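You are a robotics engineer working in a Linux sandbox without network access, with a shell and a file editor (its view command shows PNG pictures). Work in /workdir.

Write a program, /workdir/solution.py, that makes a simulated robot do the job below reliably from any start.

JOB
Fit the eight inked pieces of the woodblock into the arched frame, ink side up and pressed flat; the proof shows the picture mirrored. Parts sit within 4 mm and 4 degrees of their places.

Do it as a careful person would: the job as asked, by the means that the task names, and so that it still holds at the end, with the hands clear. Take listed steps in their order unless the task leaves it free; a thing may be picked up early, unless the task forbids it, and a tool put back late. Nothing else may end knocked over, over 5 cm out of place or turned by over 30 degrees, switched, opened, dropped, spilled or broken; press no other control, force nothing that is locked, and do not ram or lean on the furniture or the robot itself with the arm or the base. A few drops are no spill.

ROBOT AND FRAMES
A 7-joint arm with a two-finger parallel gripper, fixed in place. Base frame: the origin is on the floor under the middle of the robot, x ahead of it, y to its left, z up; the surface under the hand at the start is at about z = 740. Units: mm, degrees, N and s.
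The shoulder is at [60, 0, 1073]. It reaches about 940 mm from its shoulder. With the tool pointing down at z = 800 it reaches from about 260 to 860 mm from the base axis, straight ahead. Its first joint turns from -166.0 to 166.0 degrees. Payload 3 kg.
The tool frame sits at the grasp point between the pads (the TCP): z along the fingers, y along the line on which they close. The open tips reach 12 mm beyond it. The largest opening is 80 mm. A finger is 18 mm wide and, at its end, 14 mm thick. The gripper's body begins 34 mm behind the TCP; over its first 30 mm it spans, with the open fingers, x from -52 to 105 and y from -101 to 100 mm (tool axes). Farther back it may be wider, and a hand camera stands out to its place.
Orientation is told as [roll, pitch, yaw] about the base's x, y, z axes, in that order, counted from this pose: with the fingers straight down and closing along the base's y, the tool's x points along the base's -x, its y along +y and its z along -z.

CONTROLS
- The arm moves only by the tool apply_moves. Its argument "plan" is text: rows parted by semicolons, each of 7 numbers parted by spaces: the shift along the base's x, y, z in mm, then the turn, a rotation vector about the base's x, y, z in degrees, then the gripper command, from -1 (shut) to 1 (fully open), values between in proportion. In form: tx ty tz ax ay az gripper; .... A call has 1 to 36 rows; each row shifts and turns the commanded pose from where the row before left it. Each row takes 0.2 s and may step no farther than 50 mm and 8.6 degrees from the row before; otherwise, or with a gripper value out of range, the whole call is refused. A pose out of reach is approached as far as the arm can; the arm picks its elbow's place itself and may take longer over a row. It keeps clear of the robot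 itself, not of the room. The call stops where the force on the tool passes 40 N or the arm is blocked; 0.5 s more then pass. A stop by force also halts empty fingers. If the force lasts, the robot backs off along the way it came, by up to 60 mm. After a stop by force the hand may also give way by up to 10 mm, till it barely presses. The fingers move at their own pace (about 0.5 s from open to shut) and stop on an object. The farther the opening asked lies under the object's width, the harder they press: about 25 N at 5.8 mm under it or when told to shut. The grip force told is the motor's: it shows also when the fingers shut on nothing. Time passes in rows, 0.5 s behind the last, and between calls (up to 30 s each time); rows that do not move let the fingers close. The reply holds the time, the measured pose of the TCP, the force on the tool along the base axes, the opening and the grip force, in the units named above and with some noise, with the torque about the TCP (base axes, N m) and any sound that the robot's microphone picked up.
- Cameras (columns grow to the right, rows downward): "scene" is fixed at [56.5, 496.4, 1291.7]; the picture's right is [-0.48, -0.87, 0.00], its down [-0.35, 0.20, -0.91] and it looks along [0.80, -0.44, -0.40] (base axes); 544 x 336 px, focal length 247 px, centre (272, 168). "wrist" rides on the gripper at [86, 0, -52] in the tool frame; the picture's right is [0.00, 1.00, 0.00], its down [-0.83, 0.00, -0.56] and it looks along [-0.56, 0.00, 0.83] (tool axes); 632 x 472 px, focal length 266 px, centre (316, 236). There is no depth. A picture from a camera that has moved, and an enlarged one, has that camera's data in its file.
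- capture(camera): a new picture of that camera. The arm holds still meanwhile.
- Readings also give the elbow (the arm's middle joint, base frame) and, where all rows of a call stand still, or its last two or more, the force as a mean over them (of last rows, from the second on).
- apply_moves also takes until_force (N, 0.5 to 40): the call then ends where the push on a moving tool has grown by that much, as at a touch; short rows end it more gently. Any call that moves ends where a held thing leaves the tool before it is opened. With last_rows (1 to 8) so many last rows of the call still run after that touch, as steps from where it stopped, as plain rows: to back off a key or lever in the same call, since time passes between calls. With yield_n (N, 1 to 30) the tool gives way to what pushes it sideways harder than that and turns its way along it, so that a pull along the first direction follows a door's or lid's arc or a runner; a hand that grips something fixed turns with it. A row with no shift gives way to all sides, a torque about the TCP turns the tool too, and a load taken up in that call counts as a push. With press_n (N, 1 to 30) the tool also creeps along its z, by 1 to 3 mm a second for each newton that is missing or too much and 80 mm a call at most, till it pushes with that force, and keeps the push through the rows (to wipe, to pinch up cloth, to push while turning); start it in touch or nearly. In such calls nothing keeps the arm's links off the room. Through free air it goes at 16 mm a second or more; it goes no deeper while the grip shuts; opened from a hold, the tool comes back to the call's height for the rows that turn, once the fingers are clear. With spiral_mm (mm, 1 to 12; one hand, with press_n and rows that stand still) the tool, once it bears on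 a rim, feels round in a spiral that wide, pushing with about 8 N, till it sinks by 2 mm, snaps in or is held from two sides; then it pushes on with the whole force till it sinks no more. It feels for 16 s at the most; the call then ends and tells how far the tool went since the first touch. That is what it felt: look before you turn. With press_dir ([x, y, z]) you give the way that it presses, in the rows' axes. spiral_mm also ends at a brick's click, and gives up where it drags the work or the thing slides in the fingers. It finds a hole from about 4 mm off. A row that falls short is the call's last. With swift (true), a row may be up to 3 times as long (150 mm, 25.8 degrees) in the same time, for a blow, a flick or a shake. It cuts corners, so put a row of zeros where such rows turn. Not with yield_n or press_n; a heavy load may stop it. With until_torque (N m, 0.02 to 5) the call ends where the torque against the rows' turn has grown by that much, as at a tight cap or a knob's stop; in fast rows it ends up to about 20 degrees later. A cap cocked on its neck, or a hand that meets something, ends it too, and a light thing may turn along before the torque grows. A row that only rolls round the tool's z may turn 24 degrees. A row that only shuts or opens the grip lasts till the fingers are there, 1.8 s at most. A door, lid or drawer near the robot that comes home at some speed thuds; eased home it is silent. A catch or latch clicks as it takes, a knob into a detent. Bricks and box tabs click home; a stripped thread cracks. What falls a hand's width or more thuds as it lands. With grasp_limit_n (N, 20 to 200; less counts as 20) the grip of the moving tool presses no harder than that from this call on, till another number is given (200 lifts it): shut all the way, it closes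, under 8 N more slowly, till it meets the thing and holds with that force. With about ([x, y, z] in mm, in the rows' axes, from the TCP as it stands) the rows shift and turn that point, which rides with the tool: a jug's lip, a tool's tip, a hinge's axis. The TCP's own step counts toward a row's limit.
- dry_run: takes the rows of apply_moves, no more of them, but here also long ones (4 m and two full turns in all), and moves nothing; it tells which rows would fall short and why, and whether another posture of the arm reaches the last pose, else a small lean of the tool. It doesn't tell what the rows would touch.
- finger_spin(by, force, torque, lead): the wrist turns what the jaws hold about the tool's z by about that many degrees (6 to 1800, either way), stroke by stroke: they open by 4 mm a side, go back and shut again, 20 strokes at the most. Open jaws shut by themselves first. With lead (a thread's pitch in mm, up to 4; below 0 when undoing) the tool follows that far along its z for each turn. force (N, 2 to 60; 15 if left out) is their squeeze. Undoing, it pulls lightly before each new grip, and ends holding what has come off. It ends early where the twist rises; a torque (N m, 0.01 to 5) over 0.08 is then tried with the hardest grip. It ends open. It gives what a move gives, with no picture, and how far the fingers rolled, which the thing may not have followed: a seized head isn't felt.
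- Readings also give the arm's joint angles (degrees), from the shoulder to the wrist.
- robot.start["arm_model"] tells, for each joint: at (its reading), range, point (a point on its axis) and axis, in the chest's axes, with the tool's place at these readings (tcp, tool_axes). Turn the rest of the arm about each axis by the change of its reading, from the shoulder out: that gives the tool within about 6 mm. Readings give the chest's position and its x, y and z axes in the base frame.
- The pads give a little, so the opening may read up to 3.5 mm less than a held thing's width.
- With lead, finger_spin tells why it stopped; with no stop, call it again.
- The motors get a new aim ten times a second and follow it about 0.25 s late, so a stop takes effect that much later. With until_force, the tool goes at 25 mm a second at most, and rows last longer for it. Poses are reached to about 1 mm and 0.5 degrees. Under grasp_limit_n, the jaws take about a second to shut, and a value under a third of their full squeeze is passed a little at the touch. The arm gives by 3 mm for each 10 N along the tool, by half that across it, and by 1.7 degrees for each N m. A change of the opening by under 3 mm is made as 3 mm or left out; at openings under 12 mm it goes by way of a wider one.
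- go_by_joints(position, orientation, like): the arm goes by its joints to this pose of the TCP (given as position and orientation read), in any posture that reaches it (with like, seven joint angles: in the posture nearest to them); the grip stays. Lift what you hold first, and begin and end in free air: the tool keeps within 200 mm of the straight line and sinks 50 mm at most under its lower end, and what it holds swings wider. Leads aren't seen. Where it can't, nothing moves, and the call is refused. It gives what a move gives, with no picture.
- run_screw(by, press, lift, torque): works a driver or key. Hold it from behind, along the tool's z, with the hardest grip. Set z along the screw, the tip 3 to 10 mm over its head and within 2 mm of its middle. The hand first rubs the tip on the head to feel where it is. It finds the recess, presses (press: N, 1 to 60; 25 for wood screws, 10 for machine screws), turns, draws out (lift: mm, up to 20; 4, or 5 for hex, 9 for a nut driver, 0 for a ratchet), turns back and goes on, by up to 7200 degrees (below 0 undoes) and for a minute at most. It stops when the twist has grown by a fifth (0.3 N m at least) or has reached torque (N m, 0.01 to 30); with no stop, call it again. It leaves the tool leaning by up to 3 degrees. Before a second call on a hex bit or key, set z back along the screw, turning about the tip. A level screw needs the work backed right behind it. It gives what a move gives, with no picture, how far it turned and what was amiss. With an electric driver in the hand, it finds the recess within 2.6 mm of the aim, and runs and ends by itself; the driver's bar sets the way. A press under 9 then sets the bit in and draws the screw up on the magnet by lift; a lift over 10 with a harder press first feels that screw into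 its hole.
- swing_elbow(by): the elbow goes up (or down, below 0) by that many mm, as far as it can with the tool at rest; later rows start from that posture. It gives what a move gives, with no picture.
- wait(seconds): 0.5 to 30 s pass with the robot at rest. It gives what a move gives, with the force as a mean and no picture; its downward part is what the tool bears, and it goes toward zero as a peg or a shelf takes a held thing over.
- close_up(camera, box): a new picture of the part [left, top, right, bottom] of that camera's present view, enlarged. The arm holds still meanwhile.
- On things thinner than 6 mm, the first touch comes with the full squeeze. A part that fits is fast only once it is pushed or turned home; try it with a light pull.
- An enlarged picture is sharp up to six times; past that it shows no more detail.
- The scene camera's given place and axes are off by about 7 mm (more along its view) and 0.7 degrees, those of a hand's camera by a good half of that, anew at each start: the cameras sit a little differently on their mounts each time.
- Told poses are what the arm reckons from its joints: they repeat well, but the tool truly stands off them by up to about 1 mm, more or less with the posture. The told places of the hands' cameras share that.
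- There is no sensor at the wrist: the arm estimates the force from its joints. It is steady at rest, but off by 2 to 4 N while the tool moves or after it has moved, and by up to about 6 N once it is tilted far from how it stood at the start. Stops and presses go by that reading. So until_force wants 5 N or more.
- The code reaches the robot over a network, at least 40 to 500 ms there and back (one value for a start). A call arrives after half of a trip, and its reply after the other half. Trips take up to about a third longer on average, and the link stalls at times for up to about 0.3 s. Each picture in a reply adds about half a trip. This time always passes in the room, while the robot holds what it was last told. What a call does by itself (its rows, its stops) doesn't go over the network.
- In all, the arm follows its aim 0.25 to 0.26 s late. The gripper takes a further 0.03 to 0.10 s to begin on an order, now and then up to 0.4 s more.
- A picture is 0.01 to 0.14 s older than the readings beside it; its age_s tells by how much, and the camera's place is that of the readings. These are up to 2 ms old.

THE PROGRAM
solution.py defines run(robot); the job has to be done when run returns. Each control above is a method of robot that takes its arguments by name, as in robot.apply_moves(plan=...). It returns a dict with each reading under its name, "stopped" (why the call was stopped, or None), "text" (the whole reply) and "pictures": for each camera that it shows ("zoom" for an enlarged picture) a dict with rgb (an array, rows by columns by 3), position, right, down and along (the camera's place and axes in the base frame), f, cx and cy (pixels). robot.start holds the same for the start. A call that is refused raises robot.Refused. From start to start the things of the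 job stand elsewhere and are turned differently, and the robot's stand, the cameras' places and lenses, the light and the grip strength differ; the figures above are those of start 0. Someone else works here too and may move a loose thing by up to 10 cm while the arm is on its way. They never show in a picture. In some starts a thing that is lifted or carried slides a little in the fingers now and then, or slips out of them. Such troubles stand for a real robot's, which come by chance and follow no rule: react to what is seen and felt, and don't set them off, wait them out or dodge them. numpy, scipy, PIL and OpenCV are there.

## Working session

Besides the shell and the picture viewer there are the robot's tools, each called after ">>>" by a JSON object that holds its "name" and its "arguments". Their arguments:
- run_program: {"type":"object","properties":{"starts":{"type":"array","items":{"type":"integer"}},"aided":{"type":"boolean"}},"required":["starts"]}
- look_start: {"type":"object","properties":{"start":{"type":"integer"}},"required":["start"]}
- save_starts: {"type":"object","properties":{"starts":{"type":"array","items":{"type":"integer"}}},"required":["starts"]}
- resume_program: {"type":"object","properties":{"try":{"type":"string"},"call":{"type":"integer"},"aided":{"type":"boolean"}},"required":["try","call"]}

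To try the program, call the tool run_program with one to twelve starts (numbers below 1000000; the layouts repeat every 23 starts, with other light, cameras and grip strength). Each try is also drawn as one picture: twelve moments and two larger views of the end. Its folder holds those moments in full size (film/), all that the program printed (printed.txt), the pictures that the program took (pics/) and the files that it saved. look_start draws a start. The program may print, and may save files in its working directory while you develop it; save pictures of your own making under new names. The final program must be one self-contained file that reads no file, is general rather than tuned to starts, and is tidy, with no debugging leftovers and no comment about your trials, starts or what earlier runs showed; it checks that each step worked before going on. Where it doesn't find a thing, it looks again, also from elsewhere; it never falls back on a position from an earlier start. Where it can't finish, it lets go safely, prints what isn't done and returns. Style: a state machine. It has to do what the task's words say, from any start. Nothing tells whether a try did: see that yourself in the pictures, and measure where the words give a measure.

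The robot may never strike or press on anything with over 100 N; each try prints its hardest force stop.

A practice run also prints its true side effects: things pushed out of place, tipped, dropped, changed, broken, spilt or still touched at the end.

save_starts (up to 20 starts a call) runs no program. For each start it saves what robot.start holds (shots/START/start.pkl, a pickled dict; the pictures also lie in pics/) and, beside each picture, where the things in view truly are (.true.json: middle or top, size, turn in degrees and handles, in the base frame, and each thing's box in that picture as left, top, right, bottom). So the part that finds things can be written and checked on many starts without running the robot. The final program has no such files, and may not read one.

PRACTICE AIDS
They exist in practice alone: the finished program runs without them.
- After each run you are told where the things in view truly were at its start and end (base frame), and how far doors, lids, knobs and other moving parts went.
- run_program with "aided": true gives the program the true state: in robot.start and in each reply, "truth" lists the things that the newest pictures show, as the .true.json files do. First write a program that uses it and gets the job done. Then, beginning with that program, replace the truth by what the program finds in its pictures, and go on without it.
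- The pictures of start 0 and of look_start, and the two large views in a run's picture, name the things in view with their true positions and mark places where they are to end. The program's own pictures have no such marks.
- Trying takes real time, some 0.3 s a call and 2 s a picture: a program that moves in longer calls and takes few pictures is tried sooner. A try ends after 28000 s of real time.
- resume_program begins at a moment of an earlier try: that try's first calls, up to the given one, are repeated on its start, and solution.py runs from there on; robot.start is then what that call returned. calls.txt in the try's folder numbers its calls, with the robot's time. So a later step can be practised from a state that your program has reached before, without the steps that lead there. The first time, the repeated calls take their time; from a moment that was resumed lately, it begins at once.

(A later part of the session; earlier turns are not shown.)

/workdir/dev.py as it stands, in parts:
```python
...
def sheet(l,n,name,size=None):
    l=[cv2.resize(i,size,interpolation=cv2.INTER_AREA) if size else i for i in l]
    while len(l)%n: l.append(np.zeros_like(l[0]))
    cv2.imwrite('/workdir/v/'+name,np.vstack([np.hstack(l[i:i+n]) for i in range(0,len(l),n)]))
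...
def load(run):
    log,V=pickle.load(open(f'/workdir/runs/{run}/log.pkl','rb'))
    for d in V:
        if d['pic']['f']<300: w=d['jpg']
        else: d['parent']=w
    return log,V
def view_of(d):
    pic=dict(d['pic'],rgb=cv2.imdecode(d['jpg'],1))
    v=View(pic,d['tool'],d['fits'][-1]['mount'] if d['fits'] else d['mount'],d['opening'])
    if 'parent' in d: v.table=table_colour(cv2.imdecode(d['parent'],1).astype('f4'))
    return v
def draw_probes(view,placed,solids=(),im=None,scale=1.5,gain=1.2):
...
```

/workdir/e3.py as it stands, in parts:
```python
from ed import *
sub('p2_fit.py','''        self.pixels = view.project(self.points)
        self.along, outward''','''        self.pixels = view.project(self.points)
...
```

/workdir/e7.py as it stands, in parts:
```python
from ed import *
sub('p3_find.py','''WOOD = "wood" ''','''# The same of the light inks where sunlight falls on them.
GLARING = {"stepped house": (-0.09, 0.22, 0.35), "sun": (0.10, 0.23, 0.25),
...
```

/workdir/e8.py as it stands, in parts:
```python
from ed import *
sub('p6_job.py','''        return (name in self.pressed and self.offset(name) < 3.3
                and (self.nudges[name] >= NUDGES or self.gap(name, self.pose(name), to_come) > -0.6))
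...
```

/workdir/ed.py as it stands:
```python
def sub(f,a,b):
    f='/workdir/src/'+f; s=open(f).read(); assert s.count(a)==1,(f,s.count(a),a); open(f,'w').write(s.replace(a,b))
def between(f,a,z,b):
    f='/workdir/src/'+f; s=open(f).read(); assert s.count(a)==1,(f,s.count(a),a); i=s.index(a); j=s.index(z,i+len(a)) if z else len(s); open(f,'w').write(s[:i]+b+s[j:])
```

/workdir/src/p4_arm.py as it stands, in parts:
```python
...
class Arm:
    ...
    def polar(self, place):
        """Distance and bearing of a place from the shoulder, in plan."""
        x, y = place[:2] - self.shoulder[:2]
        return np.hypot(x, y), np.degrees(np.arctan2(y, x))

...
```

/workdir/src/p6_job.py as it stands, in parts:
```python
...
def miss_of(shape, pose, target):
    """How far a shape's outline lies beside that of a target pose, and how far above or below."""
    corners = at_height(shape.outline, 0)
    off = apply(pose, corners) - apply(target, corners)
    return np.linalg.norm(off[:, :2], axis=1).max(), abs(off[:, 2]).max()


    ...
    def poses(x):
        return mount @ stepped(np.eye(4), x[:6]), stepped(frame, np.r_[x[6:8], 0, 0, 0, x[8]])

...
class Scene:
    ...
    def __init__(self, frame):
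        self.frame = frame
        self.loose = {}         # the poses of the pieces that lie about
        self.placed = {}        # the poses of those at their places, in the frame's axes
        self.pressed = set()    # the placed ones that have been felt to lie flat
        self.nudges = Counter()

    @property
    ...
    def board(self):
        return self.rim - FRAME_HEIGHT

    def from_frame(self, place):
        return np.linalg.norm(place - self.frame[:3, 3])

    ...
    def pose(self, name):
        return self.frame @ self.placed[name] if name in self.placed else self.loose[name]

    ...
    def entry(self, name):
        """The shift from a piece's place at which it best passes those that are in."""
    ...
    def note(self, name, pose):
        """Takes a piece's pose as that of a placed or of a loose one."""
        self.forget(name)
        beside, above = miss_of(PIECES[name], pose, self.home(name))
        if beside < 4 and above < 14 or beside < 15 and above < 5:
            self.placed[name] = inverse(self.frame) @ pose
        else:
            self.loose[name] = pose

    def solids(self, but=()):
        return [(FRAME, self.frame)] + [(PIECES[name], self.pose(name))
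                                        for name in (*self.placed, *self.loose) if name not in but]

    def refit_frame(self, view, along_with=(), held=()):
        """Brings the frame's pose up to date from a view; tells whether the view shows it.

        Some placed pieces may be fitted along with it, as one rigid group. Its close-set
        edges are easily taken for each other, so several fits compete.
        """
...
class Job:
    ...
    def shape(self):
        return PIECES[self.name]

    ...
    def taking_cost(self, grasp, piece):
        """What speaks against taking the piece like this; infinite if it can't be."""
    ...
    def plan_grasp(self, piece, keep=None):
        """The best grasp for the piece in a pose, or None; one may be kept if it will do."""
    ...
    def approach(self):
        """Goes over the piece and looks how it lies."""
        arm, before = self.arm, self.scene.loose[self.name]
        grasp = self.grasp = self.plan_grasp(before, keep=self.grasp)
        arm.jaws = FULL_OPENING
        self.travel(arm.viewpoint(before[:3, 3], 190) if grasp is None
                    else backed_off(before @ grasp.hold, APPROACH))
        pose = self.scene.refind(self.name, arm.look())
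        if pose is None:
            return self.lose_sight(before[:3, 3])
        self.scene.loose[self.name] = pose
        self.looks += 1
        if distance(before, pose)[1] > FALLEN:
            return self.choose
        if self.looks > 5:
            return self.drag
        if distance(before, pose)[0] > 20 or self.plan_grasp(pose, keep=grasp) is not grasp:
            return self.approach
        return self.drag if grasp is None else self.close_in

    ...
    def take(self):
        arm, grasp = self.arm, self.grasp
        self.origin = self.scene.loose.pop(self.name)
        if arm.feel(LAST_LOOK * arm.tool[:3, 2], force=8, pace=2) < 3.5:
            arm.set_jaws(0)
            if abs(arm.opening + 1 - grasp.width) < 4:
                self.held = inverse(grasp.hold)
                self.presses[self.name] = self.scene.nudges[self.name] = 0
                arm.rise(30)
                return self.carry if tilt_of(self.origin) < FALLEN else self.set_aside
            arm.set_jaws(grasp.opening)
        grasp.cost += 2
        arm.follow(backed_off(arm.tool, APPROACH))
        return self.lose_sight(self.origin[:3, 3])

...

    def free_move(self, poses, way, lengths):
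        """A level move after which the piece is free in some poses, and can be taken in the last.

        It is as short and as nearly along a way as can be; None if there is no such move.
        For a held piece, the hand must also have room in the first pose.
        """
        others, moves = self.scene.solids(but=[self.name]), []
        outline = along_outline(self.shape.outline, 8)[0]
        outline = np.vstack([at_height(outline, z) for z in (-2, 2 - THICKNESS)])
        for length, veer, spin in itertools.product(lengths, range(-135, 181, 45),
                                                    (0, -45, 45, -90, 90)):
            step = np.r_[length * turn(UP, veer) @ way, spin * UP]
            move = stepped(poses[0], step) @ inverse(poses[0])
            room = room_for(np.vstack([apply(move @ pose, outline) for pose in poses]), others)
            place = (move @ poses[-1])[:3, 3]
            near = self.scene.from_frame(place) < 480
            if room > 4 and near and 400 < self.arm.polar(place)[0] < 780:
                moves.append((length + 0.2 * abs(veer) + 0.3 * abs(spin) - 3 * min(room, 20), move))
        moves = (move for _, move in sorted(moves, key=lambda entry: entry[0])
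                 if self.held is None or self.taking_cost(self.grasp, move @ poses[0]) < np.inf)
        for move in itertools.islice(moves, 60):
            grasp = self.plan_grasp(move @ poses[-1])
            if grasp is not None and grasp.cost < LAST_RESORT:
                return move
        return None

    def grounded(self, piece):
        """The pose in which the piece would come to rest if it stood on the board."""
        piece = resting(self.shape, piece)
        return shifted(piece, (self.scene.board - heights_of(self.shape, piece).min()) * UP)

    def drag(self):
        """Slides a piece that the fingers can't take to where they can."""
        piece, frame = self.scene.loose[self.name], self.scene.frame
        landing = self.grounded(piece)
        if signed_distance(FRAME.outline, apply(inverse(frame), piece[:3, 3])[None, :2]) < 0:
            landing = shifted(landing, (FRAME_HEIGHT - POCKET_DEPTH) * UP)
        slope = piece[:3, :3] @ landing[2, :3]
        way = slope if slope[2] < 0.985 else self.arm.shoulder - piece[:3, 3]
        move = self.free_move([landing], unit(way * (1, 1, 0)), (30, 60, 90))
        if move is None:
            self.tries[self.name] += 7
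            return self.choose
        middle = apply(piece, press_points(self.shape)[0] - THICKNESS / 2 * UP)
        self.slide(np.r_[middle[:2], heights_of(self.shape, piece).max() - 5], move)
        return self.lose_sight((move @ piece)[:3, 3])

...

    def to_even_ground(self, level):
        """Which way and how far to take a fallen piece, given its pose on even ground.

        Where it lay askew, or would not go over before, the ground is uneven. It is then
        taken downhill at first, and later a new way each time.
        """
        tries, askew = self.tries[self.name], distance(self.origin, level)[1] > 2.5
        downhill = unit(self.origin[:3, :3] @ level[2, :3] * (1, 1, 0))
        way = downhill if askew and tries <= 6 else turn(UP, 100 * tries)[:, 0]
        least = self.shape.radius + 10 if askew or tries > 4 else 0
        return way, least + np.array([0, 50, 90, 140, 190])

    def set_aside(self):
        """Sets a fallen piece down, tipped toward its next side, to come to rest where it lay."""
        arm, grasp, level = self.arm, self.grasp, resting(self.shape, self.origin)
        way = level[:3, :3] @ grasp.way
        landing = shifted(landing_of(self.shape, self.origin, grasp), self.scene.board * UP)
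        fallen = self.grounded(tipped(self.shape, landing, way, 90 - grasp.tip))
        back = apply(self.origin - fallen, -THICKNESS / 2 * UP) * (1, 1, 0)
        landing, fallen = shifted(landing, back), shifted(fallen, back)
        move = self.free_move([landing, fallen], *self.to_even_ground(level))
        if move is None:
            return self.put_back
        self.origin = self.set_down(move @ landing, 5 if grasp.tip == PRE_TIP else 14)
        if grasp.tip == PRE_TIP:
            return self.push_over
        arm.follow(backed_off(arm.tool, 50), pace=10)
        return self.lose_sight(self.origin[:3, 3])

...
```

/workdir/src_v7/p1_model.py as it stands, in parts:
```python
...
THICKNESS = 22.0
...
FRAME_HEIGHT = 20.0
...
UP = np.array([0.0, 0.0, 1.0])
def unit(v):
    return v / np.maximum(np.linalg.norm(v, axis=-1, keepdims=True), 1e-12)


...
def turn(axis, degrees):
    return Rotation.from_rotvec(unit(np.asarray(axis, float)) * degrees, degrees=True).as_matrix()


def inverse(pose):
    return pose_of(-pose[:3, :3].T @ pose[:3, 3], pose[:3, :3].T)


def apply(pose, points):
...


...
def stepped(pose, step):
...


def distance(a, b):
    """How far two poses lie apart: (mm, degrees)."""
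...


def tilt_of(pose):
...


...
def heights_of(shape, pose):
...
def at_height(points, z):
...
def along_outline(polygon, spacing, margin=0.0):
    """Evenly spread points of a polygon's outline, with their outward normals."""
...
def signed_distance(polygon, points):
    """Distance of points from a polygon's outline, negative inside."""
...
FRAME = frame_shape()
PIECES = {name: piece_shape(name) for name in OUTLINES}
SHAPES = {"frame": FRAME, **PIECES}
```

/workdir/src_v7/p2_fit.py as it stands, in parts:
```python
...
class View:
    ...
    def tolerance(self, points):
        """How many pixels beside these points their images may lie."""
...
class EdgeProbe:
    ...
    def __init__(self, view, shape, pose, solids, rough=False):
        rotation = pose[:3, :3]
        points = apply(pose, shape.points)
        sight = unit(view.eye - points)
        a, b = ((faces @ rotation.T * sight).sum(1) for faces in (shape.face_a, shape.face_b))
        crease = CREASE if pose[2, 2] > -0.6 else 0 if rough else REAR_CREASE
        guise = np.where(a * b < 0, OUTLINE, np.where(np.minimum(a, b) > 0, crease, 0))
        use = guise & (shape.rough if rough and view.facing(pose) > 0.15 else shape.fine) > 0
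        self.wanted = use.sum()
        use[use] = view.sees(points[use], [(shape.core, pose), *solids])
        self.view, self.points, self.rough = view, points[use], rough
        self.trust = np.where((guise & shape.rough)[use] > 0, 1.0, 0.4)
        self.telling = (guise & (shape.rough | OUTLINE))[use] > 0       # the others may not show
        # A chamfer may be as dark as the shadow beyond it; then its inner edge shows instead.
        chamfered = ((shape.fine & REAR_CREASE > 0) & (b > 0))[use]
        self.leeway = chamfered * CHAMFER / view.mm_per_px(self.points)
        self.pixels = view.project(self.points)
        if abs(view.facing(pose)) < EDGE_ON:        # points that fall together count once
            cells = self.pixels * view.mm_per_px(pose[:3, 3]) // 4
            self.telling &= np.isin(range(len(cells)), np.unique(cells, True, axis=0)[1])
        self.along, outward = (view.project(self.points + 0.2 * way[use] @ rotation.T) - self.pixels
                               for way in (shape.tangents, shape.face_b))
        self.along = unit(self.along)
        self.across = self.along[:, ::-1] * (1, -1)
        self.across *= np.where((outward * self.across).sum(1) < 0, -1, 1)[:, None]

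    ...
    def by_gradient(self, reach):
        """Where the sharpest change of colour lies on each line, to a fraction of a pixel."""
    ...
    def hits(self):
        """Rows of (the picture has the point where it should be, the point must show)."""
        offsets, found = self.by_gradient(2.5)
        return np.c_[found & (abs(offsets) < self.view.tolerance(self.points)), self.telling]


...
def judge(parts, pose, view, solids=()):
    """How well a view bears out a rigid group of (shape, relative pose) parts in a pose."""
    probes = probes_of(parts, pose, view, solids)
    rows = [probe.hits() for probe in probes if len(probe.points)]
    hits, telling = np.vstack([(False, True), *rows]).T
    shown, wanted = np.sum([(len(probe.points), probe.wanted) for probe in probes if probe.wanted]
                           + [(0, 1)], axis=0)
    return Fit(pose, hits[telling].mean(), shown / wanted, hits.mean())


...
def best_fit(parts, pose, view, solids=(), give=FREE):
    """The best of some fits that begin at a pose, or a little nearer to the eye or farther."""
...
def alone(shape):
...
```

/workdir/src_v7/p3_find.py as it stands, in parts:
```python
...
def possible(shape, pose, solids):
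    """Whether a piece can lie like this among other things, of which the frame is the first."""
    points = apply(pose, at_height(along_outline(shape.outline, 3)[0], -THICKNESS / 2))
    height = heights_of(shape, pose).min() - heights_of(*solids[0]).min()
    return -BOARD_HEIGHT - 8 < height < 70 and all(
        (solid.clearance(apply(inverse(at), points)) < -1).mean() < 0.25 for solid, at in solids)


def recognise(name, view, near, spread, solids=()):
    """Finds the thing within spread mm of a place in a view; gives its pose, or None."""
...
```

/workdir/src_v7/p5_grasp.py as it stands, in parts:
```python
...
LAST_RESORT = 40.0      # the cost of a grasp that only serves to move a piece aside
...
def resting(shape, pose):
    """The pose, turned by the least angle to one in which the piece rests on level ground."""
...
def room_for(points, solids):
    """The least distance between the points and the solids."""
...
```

View /workdir/v/a.png

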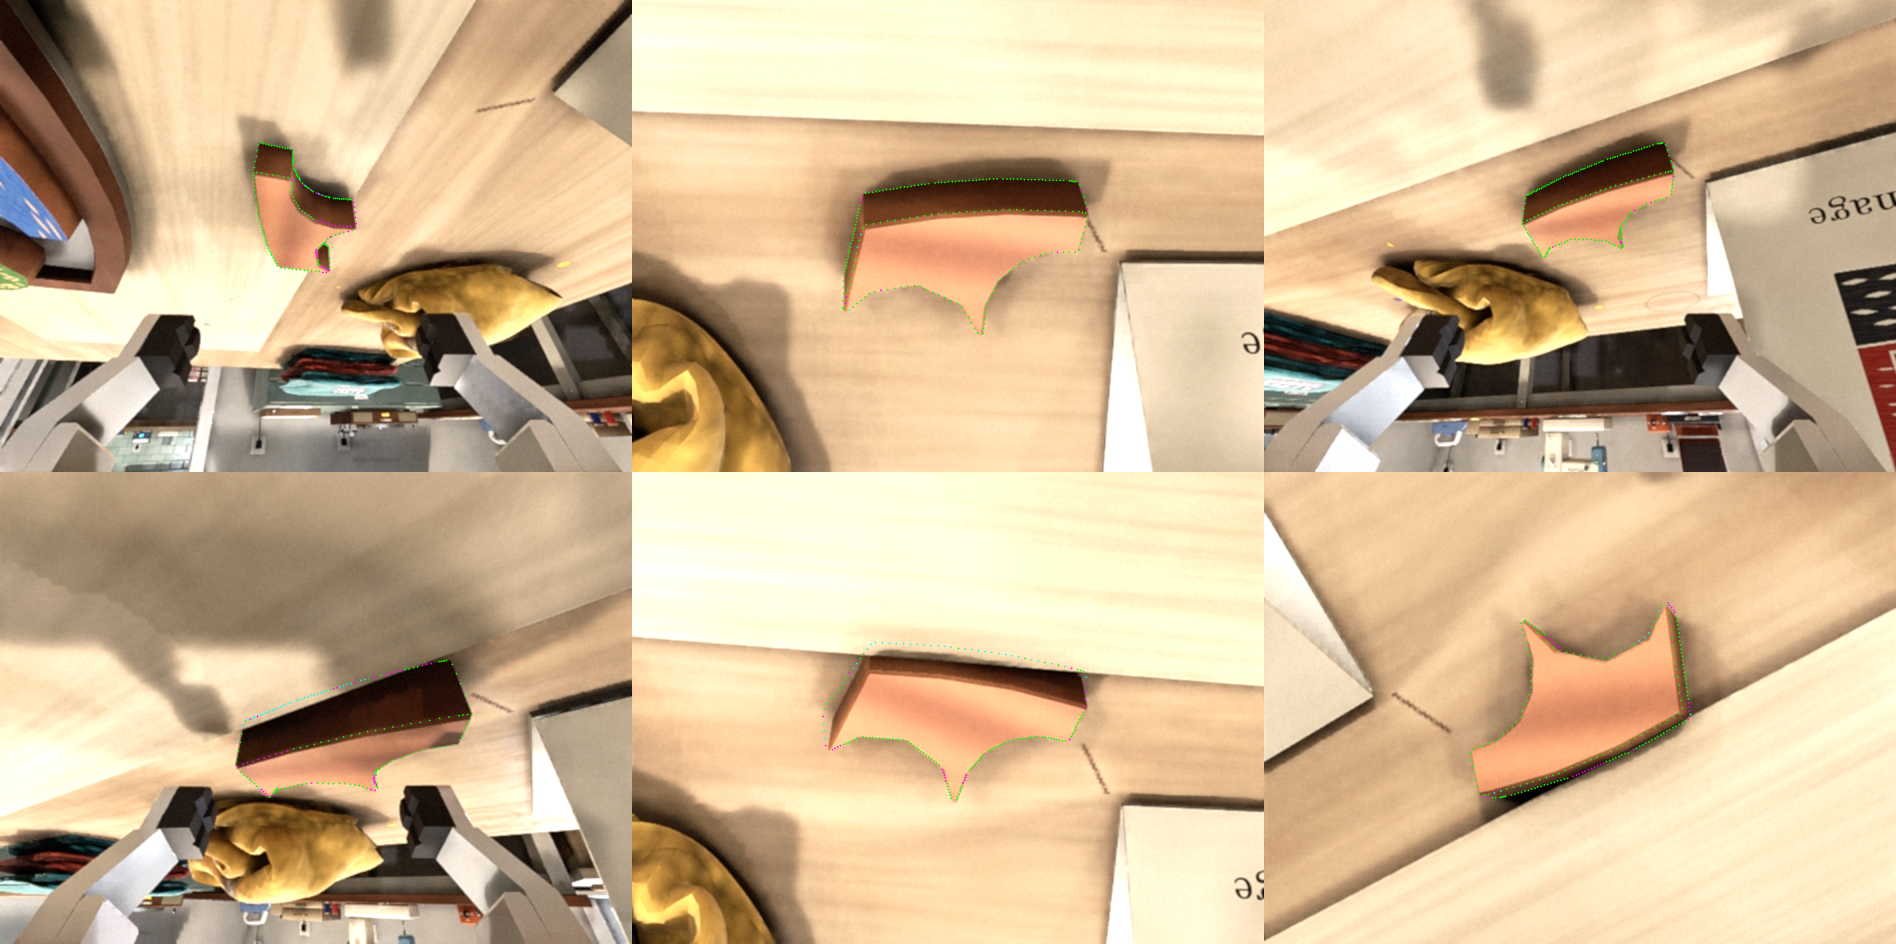

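```bash
cd /workdir && cp -r src src_v8 && python - <<'E'
from ed import *
sub('p1_model.py','''SHAPES = {"frame": FRAME, **PIECES}
''','''SHAPES = {"frame": FRAME, **PIECES}


def board_level(solids):
    """The height of the board's top, if the frame is among some (shape, pose) solids."""
    return next((pose[2, 3] - FRAME_HEIGHT for shape, pose in solids if shape is FRAME), -np.inf)
''')
sub('p2_fit.py','''        # A chamfer may be as dark''','''        self.sunken = self.points[:, 2] < board_level(solids) - 4       # the board may hide these
        # A chamfer may be as dark''')
sub('p2_fit.py','''        """Rows of (the picture has the point where it should be, the point must show)."""
        offsets, found = self.by_gradient(2.5)
        return np.c_[found & (abs(offsets) < self.view.tolerance(self.points)), self.telling]
''','''        """Rows of (the picture has the point where it should be, how much that tells)."""
        offsets, found = self.by_gradient(2.5)
        hits = found & (abs(offsets) < self.view.tolerance(self.points))
        return np.c_[hits, self.telling * np.where(self.sunken & ~hits, 0.4, 1.0)]
''')
sub('p2_fit.py','''np.vstack([(False, True), *rows]).T''','''np.vstack([(0, 1), *rows]).T''')
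sub('p2_fit.py','''hits[telling].mean()''','''np.average(hits, weights=telling)''')
sub('p3_find.py','''    """Whether a piece can lie like this among other things, of which the frame is the first."""''','''    """Whether a piece can lie like this among the frame and other things."""''')
sub('p3_find.py','''heights_of(*solids[0]).min()''','''board_level(solids)''')
sub('p6_job.py','''        self.nudges = Counter()
''','''        self.on_board = []      # places at which pieces were seen to lie on the board
        self.nudges = Counter()
''')
sub('p6_job.py','''        else:
            self.loose[name] = pose

''','''        else:
            self.loose[name] = pose
            if abs(heights_of(PIECES[name], pose).min() - self.board) < 4:
                self.on_board.append(pose[:3, 3])

    def surely_even(self, points):
        """Whether some points all lie between things that were seen on the board."""
        known = np.vstack([apply(self.frame, FRAME.corners), *self.on_board])[:, :2]
        return signed_distance(known[spatial.ConvexHull(known).vertices], points[:, :2]).max() < 5

''')
sub('p6_job.py','''        if distance(before, pose)[0] > 20 or self.plan_grasp(pose, keep=grasp) is not grasp:
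            return self.approach
''','''        moved = max(miss_of(self.shape, pose, before))
        if moved > 20 or moved > 1.5 and self.plan_grasp(pose, keep=grasp) is not grasp:
            return self.approach
''')
between('p6_job.py','''    def free_move(self, poses, way, lengths):''','''    def grounded(self, piece):''','''    def free_move(self, poses, way, lengths, toll=lambda move: 0.0):
        """A level move after which the piece is free in some poses, and can be taken in the last.

        It is as short and as nearly along a way as can be, but a move may bear a toll
        (in mm). Gives None if there is none.
        """
        others, moves, tries = self.scene.solids(but=[self.name]), [], self.tries[self.name]
        if tries > 6 or not way.any():
            way = turn(UP, 100 * tries)[:, 0]       # a new one each time
        outline = along_outline(self.shape.outline, 8)[0]
        outline = np.vstack([at_height(outline, z) for z in (-2, 2 - THICKNESS)])
        for length, veer, spin in itertools.product(lengths, range(-135, 181, 45),
                                                    (0, -45, 45, -90, 90)):
            step = np.r_[length * turn(UP, veer) @ unit(way), spin * UP]
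            move = stepped(poses[0], step) @ inverse(poses[0])
            room = room_for(np.vstack([apply(move @ pose, outline) for pose in poses]), others)
            place = (move @ poses[-1])[:3, 3]
            near = self.scene.from_frame(place) < 480
            if room > 4 and near and 400 < self.arm.polar(place)[0] < 780:
                cost = length + 0.2 * abs(veer) + 0.3 * abs(spin) - 3 * min(room, 20)
                moves.append((cost + toll(move), move))
        for cost, move in sorted(moves, key=lambda entry: entry[0])[:60]:
            grasp = self.plan_grasp(move @ poses[-1]) if cost < np.inf else None
            if grasp is not None and grasp.cost < LAST_RESORT:
                return move
        return None

''')
sub('p6_job.py','''self.free_move([landing], unit(way * (1, 1, 0)), (30, 60, 90))''','''self.free_move([landing], way * (1, 1, 0), (30, 60, 90))''')
between('p6_job.py','''    def to_even_ground(self, level):''','''    def set_aside(self):''','''    def landing_move(self, landing, fallen):
        """The move that takes the held piece's poses on landing and at rest to even ground.

        Where it lay askew, or would not go over before, the ground is uneven.
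        """
        def toll(move):
            corners = np.vstack([apply(move @ at, self.shape.corners) for at in (landing, fallen)])
            doubt = 0 if self.scene.surely_even(corners) else 150
            return doubt + self.taking_cost(self.grasp, move @ landing)

        slope = self.origin[:3, :3] @ resting(self.shape, self.origin)[2, :3]
        askew = slope[2] < 0.999
        least = self.shape.radius + 10 if askew or self.tries[self.name] > 4 else 0
        lengths = least + np.array([0, 50, 90, 140, 190])
        return self.free_move([landing, fallen], askew * slope * (1, 1, 0), lengths, toll)

''')
sub('p6_job.py','''        move = self.free_move([landing, fallen], *self.to_even_ground(level))
''','''        move = self.landing_move(landing, fallen)
''')
sub('p6_job.py','''        arm, grasp, level = self.arm, self.grasp, resting(self.shape, self.origin)
        way = level[:3, :3] @ grasp.way
''','''        arm, grasp = self.arm, self.grasp
        way = resting(self.shape, self.origin)[:3, :3] @ grasp.way
''')
E
python build.py test_drop.py; awk 'length>100' src/p*.py; cat t41.py | head -30; cat t32.py; sed -n 1,60p dev.py
```

```text
1984 lines
from dev import *
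from multiprocessing import Pool
T=pickle.load(open(sys.argv[1] if len(sys.argv)>1 else 'fallen.pkl','rb'))
def one(j):
    a,name,t,d,sol=T[j]; v=view_of(d); sh=PIECES[name]; c=(sh.outline.min(0)+sh.outline.max(0))/2; sol=[(SHAPES[k],q) for k,q in sol]
    ray=np.array(t['centre'])-v.eye; near=v.eye+ray*(768-v.eye[2])/ray[2]+(5,-4,0)
    p=recognise(name,v,near,25,sol); z='z' if d['pic']['f']>300 else 'n'
    if p is None: return 'none','%d%s %s t%d'%(j,z,name[:4],t['tilt'])
    e=np.linalg.norm(apply(p,np.r_[c,-11])-t['centre']); dt=tilt_of(p)-t['tilt']
    return 'ok' if abs(dt)<8 and e<12 else 'bad','%d%s %s t%d>%.0f e%.0f m%.2f'%(j,z,name[:4],t['tilt'],tilt_of(p),e,judge(alone(sh),p,v,sol).match)
if __name__=='__main__':
    with Pool(2) as P: R=P.map(one,range(len(T)),1)
    print('ok',sum(k=='ok' for k,_ in R),'of',len(R),'weak',' | '.join(s for k,s in R if k=='ok' and float(s[-4:])<.8))
    for kk in('none','bad'): print(kk,' | '.join(s for k,s in R if k==kk))
from dev import *
from multiprocessing import Pool
def one(run):
    log,V=load(run[5:]); out=[]; n=0
    for i,d in enumerate(V):
        for r in d['recs']:
            if r['name']=='frame': continue
            if n>45 and r['name']!='street': continue
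            n+=1
            v=view_of(d); p=recognise(r['name'],v,r['near'],r['spread'],[(SHAPES[k],q) for k,q in r['solids']])
            t=d['truth'].get(r['name']+' piece'); sh=PIECES[r['name']]; c=(sh.outline.min(0)+sh.outline.max(0))/2
            err=lambda p: None if p is None or not t else round(float(np.linalg.norm(apply(p,np.r_[c,-11])-t['centre'])),1)
            o=r['pose']
            if (p is None)!=(o is None) or p is not None and (max(distance(p,o))>4 or (err(p) or 0)>6):
                out.append('%s %d %s %s old %s %s new %s %s'%(run[14:],i,d['state'][0],r['name'],err(o),o is not None and round(tilt_of(o)),err(p),p is not None and round(tilt_of(p))))
    return n,out
if __name__=='__main__':
    with Pool(2) as P:
        for n,o in P.imap(one,sorted(glob.glob('runs/%s_start*'%sys.argv[1]))): print(n,*o,sep='\n')
import sys,pickle,glob,time
for f in sorted(glob.glob('/workdir/src/p[1-9]_*.py')): exec(compile(open(f).read(),f,'exec'))
np.set_printoptions(precision=2,suppress=True,linewidth=200)
R0=np.diag([-1.,1.,-1.])
MOUNT0=pose_of([86,0,-52],np.array([[0,1,0],[-.827,0,-.5622],[-.5622,0,.827]]).T)
def mkview(pose,pic,mount=MOUNT0):
    Rc=Rotation.from_matrix(np.c_[pic['right'],pic['down'],pic['along']]).as_matrix()
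    return View(pic,pose_of(pose['position'],Rc@MOUNT0[:3,:3].T),mount,pose['gripper_width'])
def truth_pose(t):
    n=t['name']; sh=FRAME if 'frame' in n else PIECES[n[:-6]]
    c=(sh.outline.min(0)+sh.outline.max(0))/2
    return pose_of(t['centre'],turn(UP,t['yaw']))@pose_of([-c[0],-c[1],sh.height/2])
def draw(view,items,scale=1,gain=1.2,solids=()):
    im=cv2.resize(np.clip(view.rgb[:,:,::-1]*gain,0,255).astype('u1'),None,fx=scale,fy=scale,interpolation=cv2.INTER_CUBIC)
    for sh,pose in items:
        pr=EdgeProbe(view,sh,pose,solids)
        if not len(pr.points): continue
        off,found=pr.by_gradient(2.5)
        for p,o,f,mm in zip(pr.pixels,off,found,view.mm_per_px(pr.points)):
            cv2.circle(im,tuple(np.round((p+.5)*scale-.5).astype(int)),max(1,int(scale*.6)),(0,255,0) if f and abs(o)<max(.8,.25/mm) else (255,0,255),-1)
    return im
def sheet(l,n,name,size=None):
    l=[cv2.resize(i,size,interpolation=cv2.INTER_AREA) if size else i for i in l]
    while len(l)%n: l.append(np.zeros_like(l[0]))
    cv2.imwrite('/workdir/v/'+name,np.vstack([np.hstack(l[i:i+n]) for i in range(0,len(l),n)]))
def scatter(sets,xr,yr,size=600):
    im=np.full((size,size,3),255,'u1')
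    f=lambda x,y:(int((x-xr[0])/(xr[1]-xr[0])*size),int(size-(y-yr[0])/(yr[1]-yr[0])*size))
    for t in np.arange(-3,6,.5):
        cv2.line(im,f(t,yr[0]),f(t,yr[1]),(200,200,200) if t else (0,0,0)); cv2.line(im,f(xr[0],t),f(xr[1],t),(200,200,200) if t else (0,0,0))
    for pts,c in sets:
        for x,y in pts: cv2.circle(im,f(x,y),2,c,-1)
    return im
BGR={'street':(0,0,0),'gabled house':(0,0,255),'tree':(0,160,0),'stepped house':(0,210,210),'low house':(160,0,120),'day sky':(255,80,0),'evening sky':(200,120,255),'sun':(0,140,255),'side':(20,60,110),'wood':(200,200,0)}
def load(run):
    log,V=pickle.load(open(f'/workdir/runs/{run}/log.pkl','rb'))
    for d in V:
        if d['pic']['f']<300: w=d['jpg']
        else: d['parent']=w
    return log,V
def view_of(d):
    pic=dict(d['pic'],rgb=cv2.imdecode(d['jpg'],1))
    v=View(pic,d['tool'],d['fits'][-1]['mount'] if d['fits'] else d['mount'],d['opening'])
    if 'parent' in d: v.table=table_colour(cv2.imdecode(d['parent'],1).astype('f4'))
    return v
def draw_probes(view,placed,solids=(),im=None,scale=1.5,gain=1.2):
    if im is None: im=cv2.resize(np.clip(view.rgb[:,:,::-1]*gain,0,255).astype('u1'),None,fx=scale,fy=scale,interpolation=cv2.INTER_CUBIC)
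    for i,(sh,pose) in enumerate(placed):
        pr=EdgeProbe(view,sh,pose,[*solids,*placed[:i],*placed[i+1:]])
        if not len(pr.points): continue
        off,found=pr.by_gradient(2.5)
        for p,o,f,mm in zip(pr.pixels,off,found,view.mm_per_px(pr.points)):
            cv2.circle(im,tuple(np.round((p+.5)*scale-.5).astype(int)),1,(0,255,0) if f and abs(o)<max(.8,.25/mm) else (255,0,255) if f else (255,255,0),-1)
    return im
def show(d,scale=1.5,only=None):
    v=view_of(d); best={}
    for f in d['fits']:
        if f['match']>=best.get(f['parts'][0][0],{'match':-1})['match']: best[f['parts'][0][0]]=f
    im=draw_probes(v,[],scale=scale)
    for k,f in best.items():
```

```bash
cd /workdir && cat > t69.py <<'E'
from dev import *
log,V=load('027_start309')
for i in (110,112,114,119,121,131,133,135,137,142,158,169):
    d=V[i]; v=view_of(d)
    for r in d['recs']:
        sol=[(SHAPES[k],q) for k,q in r['solids']]
        p=recognise(r['name'],v,r['near'],r['spread'],sol)
        print(i,r['name'],None if p is None else (p[:3,3].round(),round(tilt_of(p)),round(judge(alone(PIECES[r['name']]),p,v,sol).match,2)))
E
python t69.py; python t41.py hard.pkl; python t41.py fallen.pkl | cut -c1-900
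```

```text
110 evening sky (array([856.,  67., 741.]), 179, np.float64(0.88))
112 evening sky (array([857.,  66., 741.]), 178, np.float64(0.81))
114 evening sky None
131 evening sky None
133 evening sky None
135 evening sky None
137 evening sky (array([856.,  67., 752.]), 100, np.float64(0.8))
142 evening sky (array([849.,  66., 742.]), 178, np.float64(0.87))
158 evening sky None
169 evening sky (array([848.,  66., 741.]), 179, np.float64(0.88))
ok 41 of 47 weak 
none 6n tree t142 | 10n tree t170 | 37z even t86
bad 18n tree t180>154 e9 m0.81 | 28n stre t91>84 e18 m0.86 | 29n stre t91>83 e25 m0.88
Still running in the background as job /tmp/bash_jobs.1000/c9a11dc3ea9b (pid 11525).
```

```bash
cd /workdir && timeout 570 python t32.py 027 | cut -c1-150
```

```text
(no output)
```

```bash
cd /workdir && cat /tmp/bash_jobs.1000/c9a11dc3ea9b/stdout | tail -3; cat > t70.py <<'E'
from dev import *
log,V=load('027_start309'); ims=[]
sh=PIECES['evening sky']; d=V[142]; r=d['recs'][0]; sol=[(SHAPES[k],q) for k,q in r['solids']]
P=recognise(r['name'],view_of(d),r['near'],r['spread'],sol)
for i in (131,133,135,137,158):
    d=V[i]; v=view_of(d); r=d['recs'][0]; sol=[(SHAPES[k],q) for k,q in r['solids']]
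    f=best_fit(alone(sh),P,v,sol); print(i,round(f.match,2),round(f.seen,2),f.pose[:3,3].round(),round(tilt_of(f.pose)))
    ims.append(draw_probes(v,[(sh,f.pose)],sol,scale=1))
    if i==137: ims.append(draw_probes(v,[(sh,recognise(r['name'],v,r['near'],r['spread'],sol))],sol,scale=1))
sheet(ims,3,'a.png',(632,472))
E
python t70.py
```

```text
ok 41 of 47 weak 
none 6n tree t142 | 10n tree t170 | 37z even t86
bad 18n tree t180>154 e9 m0.81 | 28n stre t91>84 e18 m0.86 | 29n stre t91>83 e25 m0.88
131 0.77 1.0 [848.  66. 742.] 178
133 0.7 0.96 [851.  67. 740.] 179
135 0.66 0.95 [852.  64. 736.] 176
137 0.8 1.0 [849.  66. 740.] 179
158 0.76 1.0 [850.  66. 741.] 178
```

View /workdir/v/a.png

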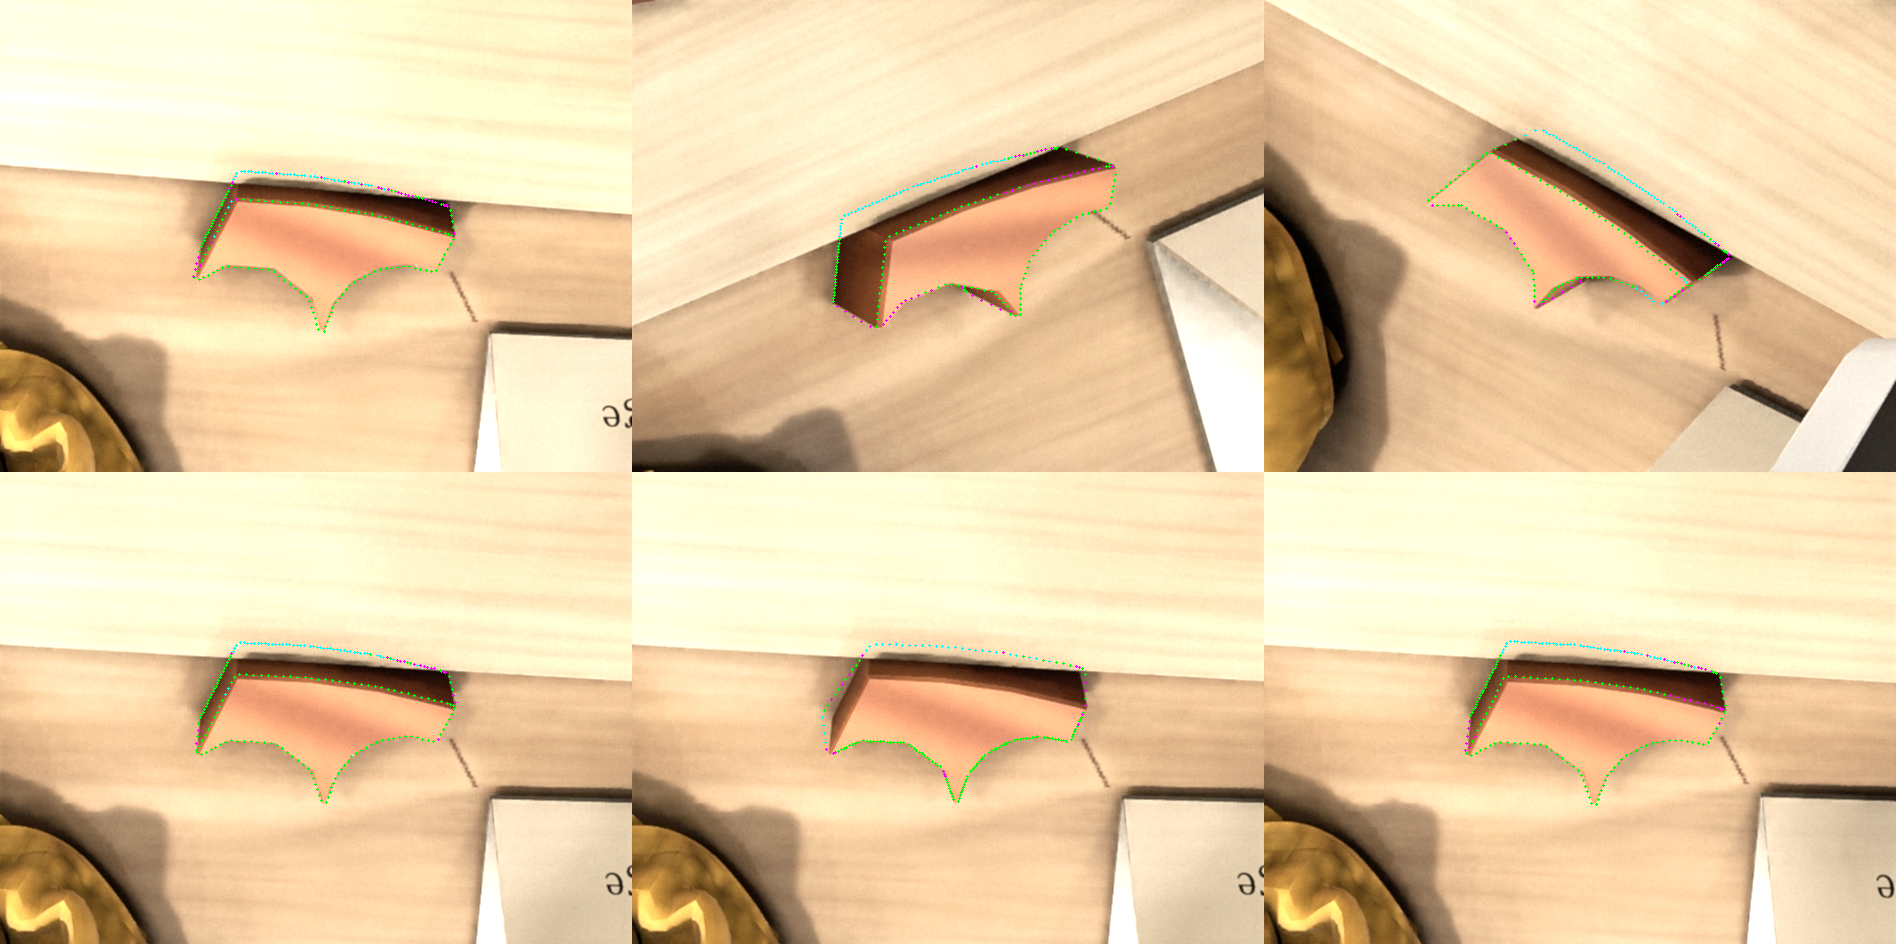

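```bash
cd /workdir && cat /tmp/bash_jobs.1000/c9a11dc3ea9b/stdout | tail -3 | cut -c1-700; ls /tmp/bash_jobs.1000/c9a11dc3ea9b; pgrep -fa "t32|t41" | head; (python -u t32.py 027 > t32.out 2>&1 &); sleep 5
```

```text
ok 41 of 47 weak 
none 6n tree t142 | 10n tree t170 | 37z even t86
bad 18n tree t180>154 e9 m0.81 | 28n stre t91>84 e18 m0.86 | 29n stre t91>83 e25 m0.88
pid
stderr
stdout
waiter
```

```bash
cd /workdir; ps -eo pid,etime,time,pcpu,cmd | grep -E "t32|t41" | grep -v grep | cut -c1-60; cat t32.out | cut -c1-150; python -c "
import pickle; print(len(pickle.load(open('fallen.pkl','rb'))))"; uptime
```

```text
46
309 110 find_pieces evening sky old None False new 1.1 179
309 112 find_pieces evening sky old None False new 1.8 178
309 137 find_pieces evening sky old None False new 10.8 100
309 142 find_pieces evening sky old None False new 2.3 178
19
46
28
31
310
 18:21:04 up 12:47,  0 users,  load average: 4.09, 4.01, 3.62
```

```bash
cd /workdir && tail -3 /tmp/bash_jobs.1000/c9a11dc3ea9b/stdout | cut -c1-900; while pgrep -f t32.py >/dev/null; do sleep 10; done; cut -c1-150 t32.out | tail -n +6
```

```text
ok 280 of 310 weak 
none 25n tree t142 | 29n tree t170 | 155z day  t180 | 158n day  t180 | 202z even t86 | 214n even t90 | 227n low  t90 | 240n even t180 | 248z step t90 | 266n even t90 | 268n even t90 | 272n stre t175 | 299n tree t180 | 300z tree t90
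bad 2n stre t90>88 e51 m0.94 | 5n stre t90>88 e52 m0.93 | 56n tree t180>154 e9 m0.81 | 77n stre t90>88 e18 m0.92 | 90z stre t180>177 e17 m0.88 | 168n stre t90>88 e52 m0.94 | 177n stre t91>84 e18 m0.86 | 178n stre t91>83 e25 m0.88 | 181n stre t84>173 e8 m0.86 | 182n stre t84>87 e19 m0.88 | 192n stre t90>83 e23 m0.92 | 193n stre t90>84 e55 m0.89 | 194z stre t90>78 e4 m0.98 | 197n stre t90>88 e26 m0.94 | 206n stre t90>178 e8 m0.86 | 273z stre t180>165 e16 m0.81
19
46
28
31
46
315 25 find_pieces stepped house old 15.8 0 new 15.8 0
315 35 find_pieces evening sky old 6.2 0 new 6.2 0
315 106 find_pieces stepped house old 16.5 0 new 16.5 0
28
46
317 46 find_pieces stepped house old 7.7 0 new 7.7 0
46
318 67 find_pieces stepped house old 16.8 3 new 19.4 4
46
46
46
```

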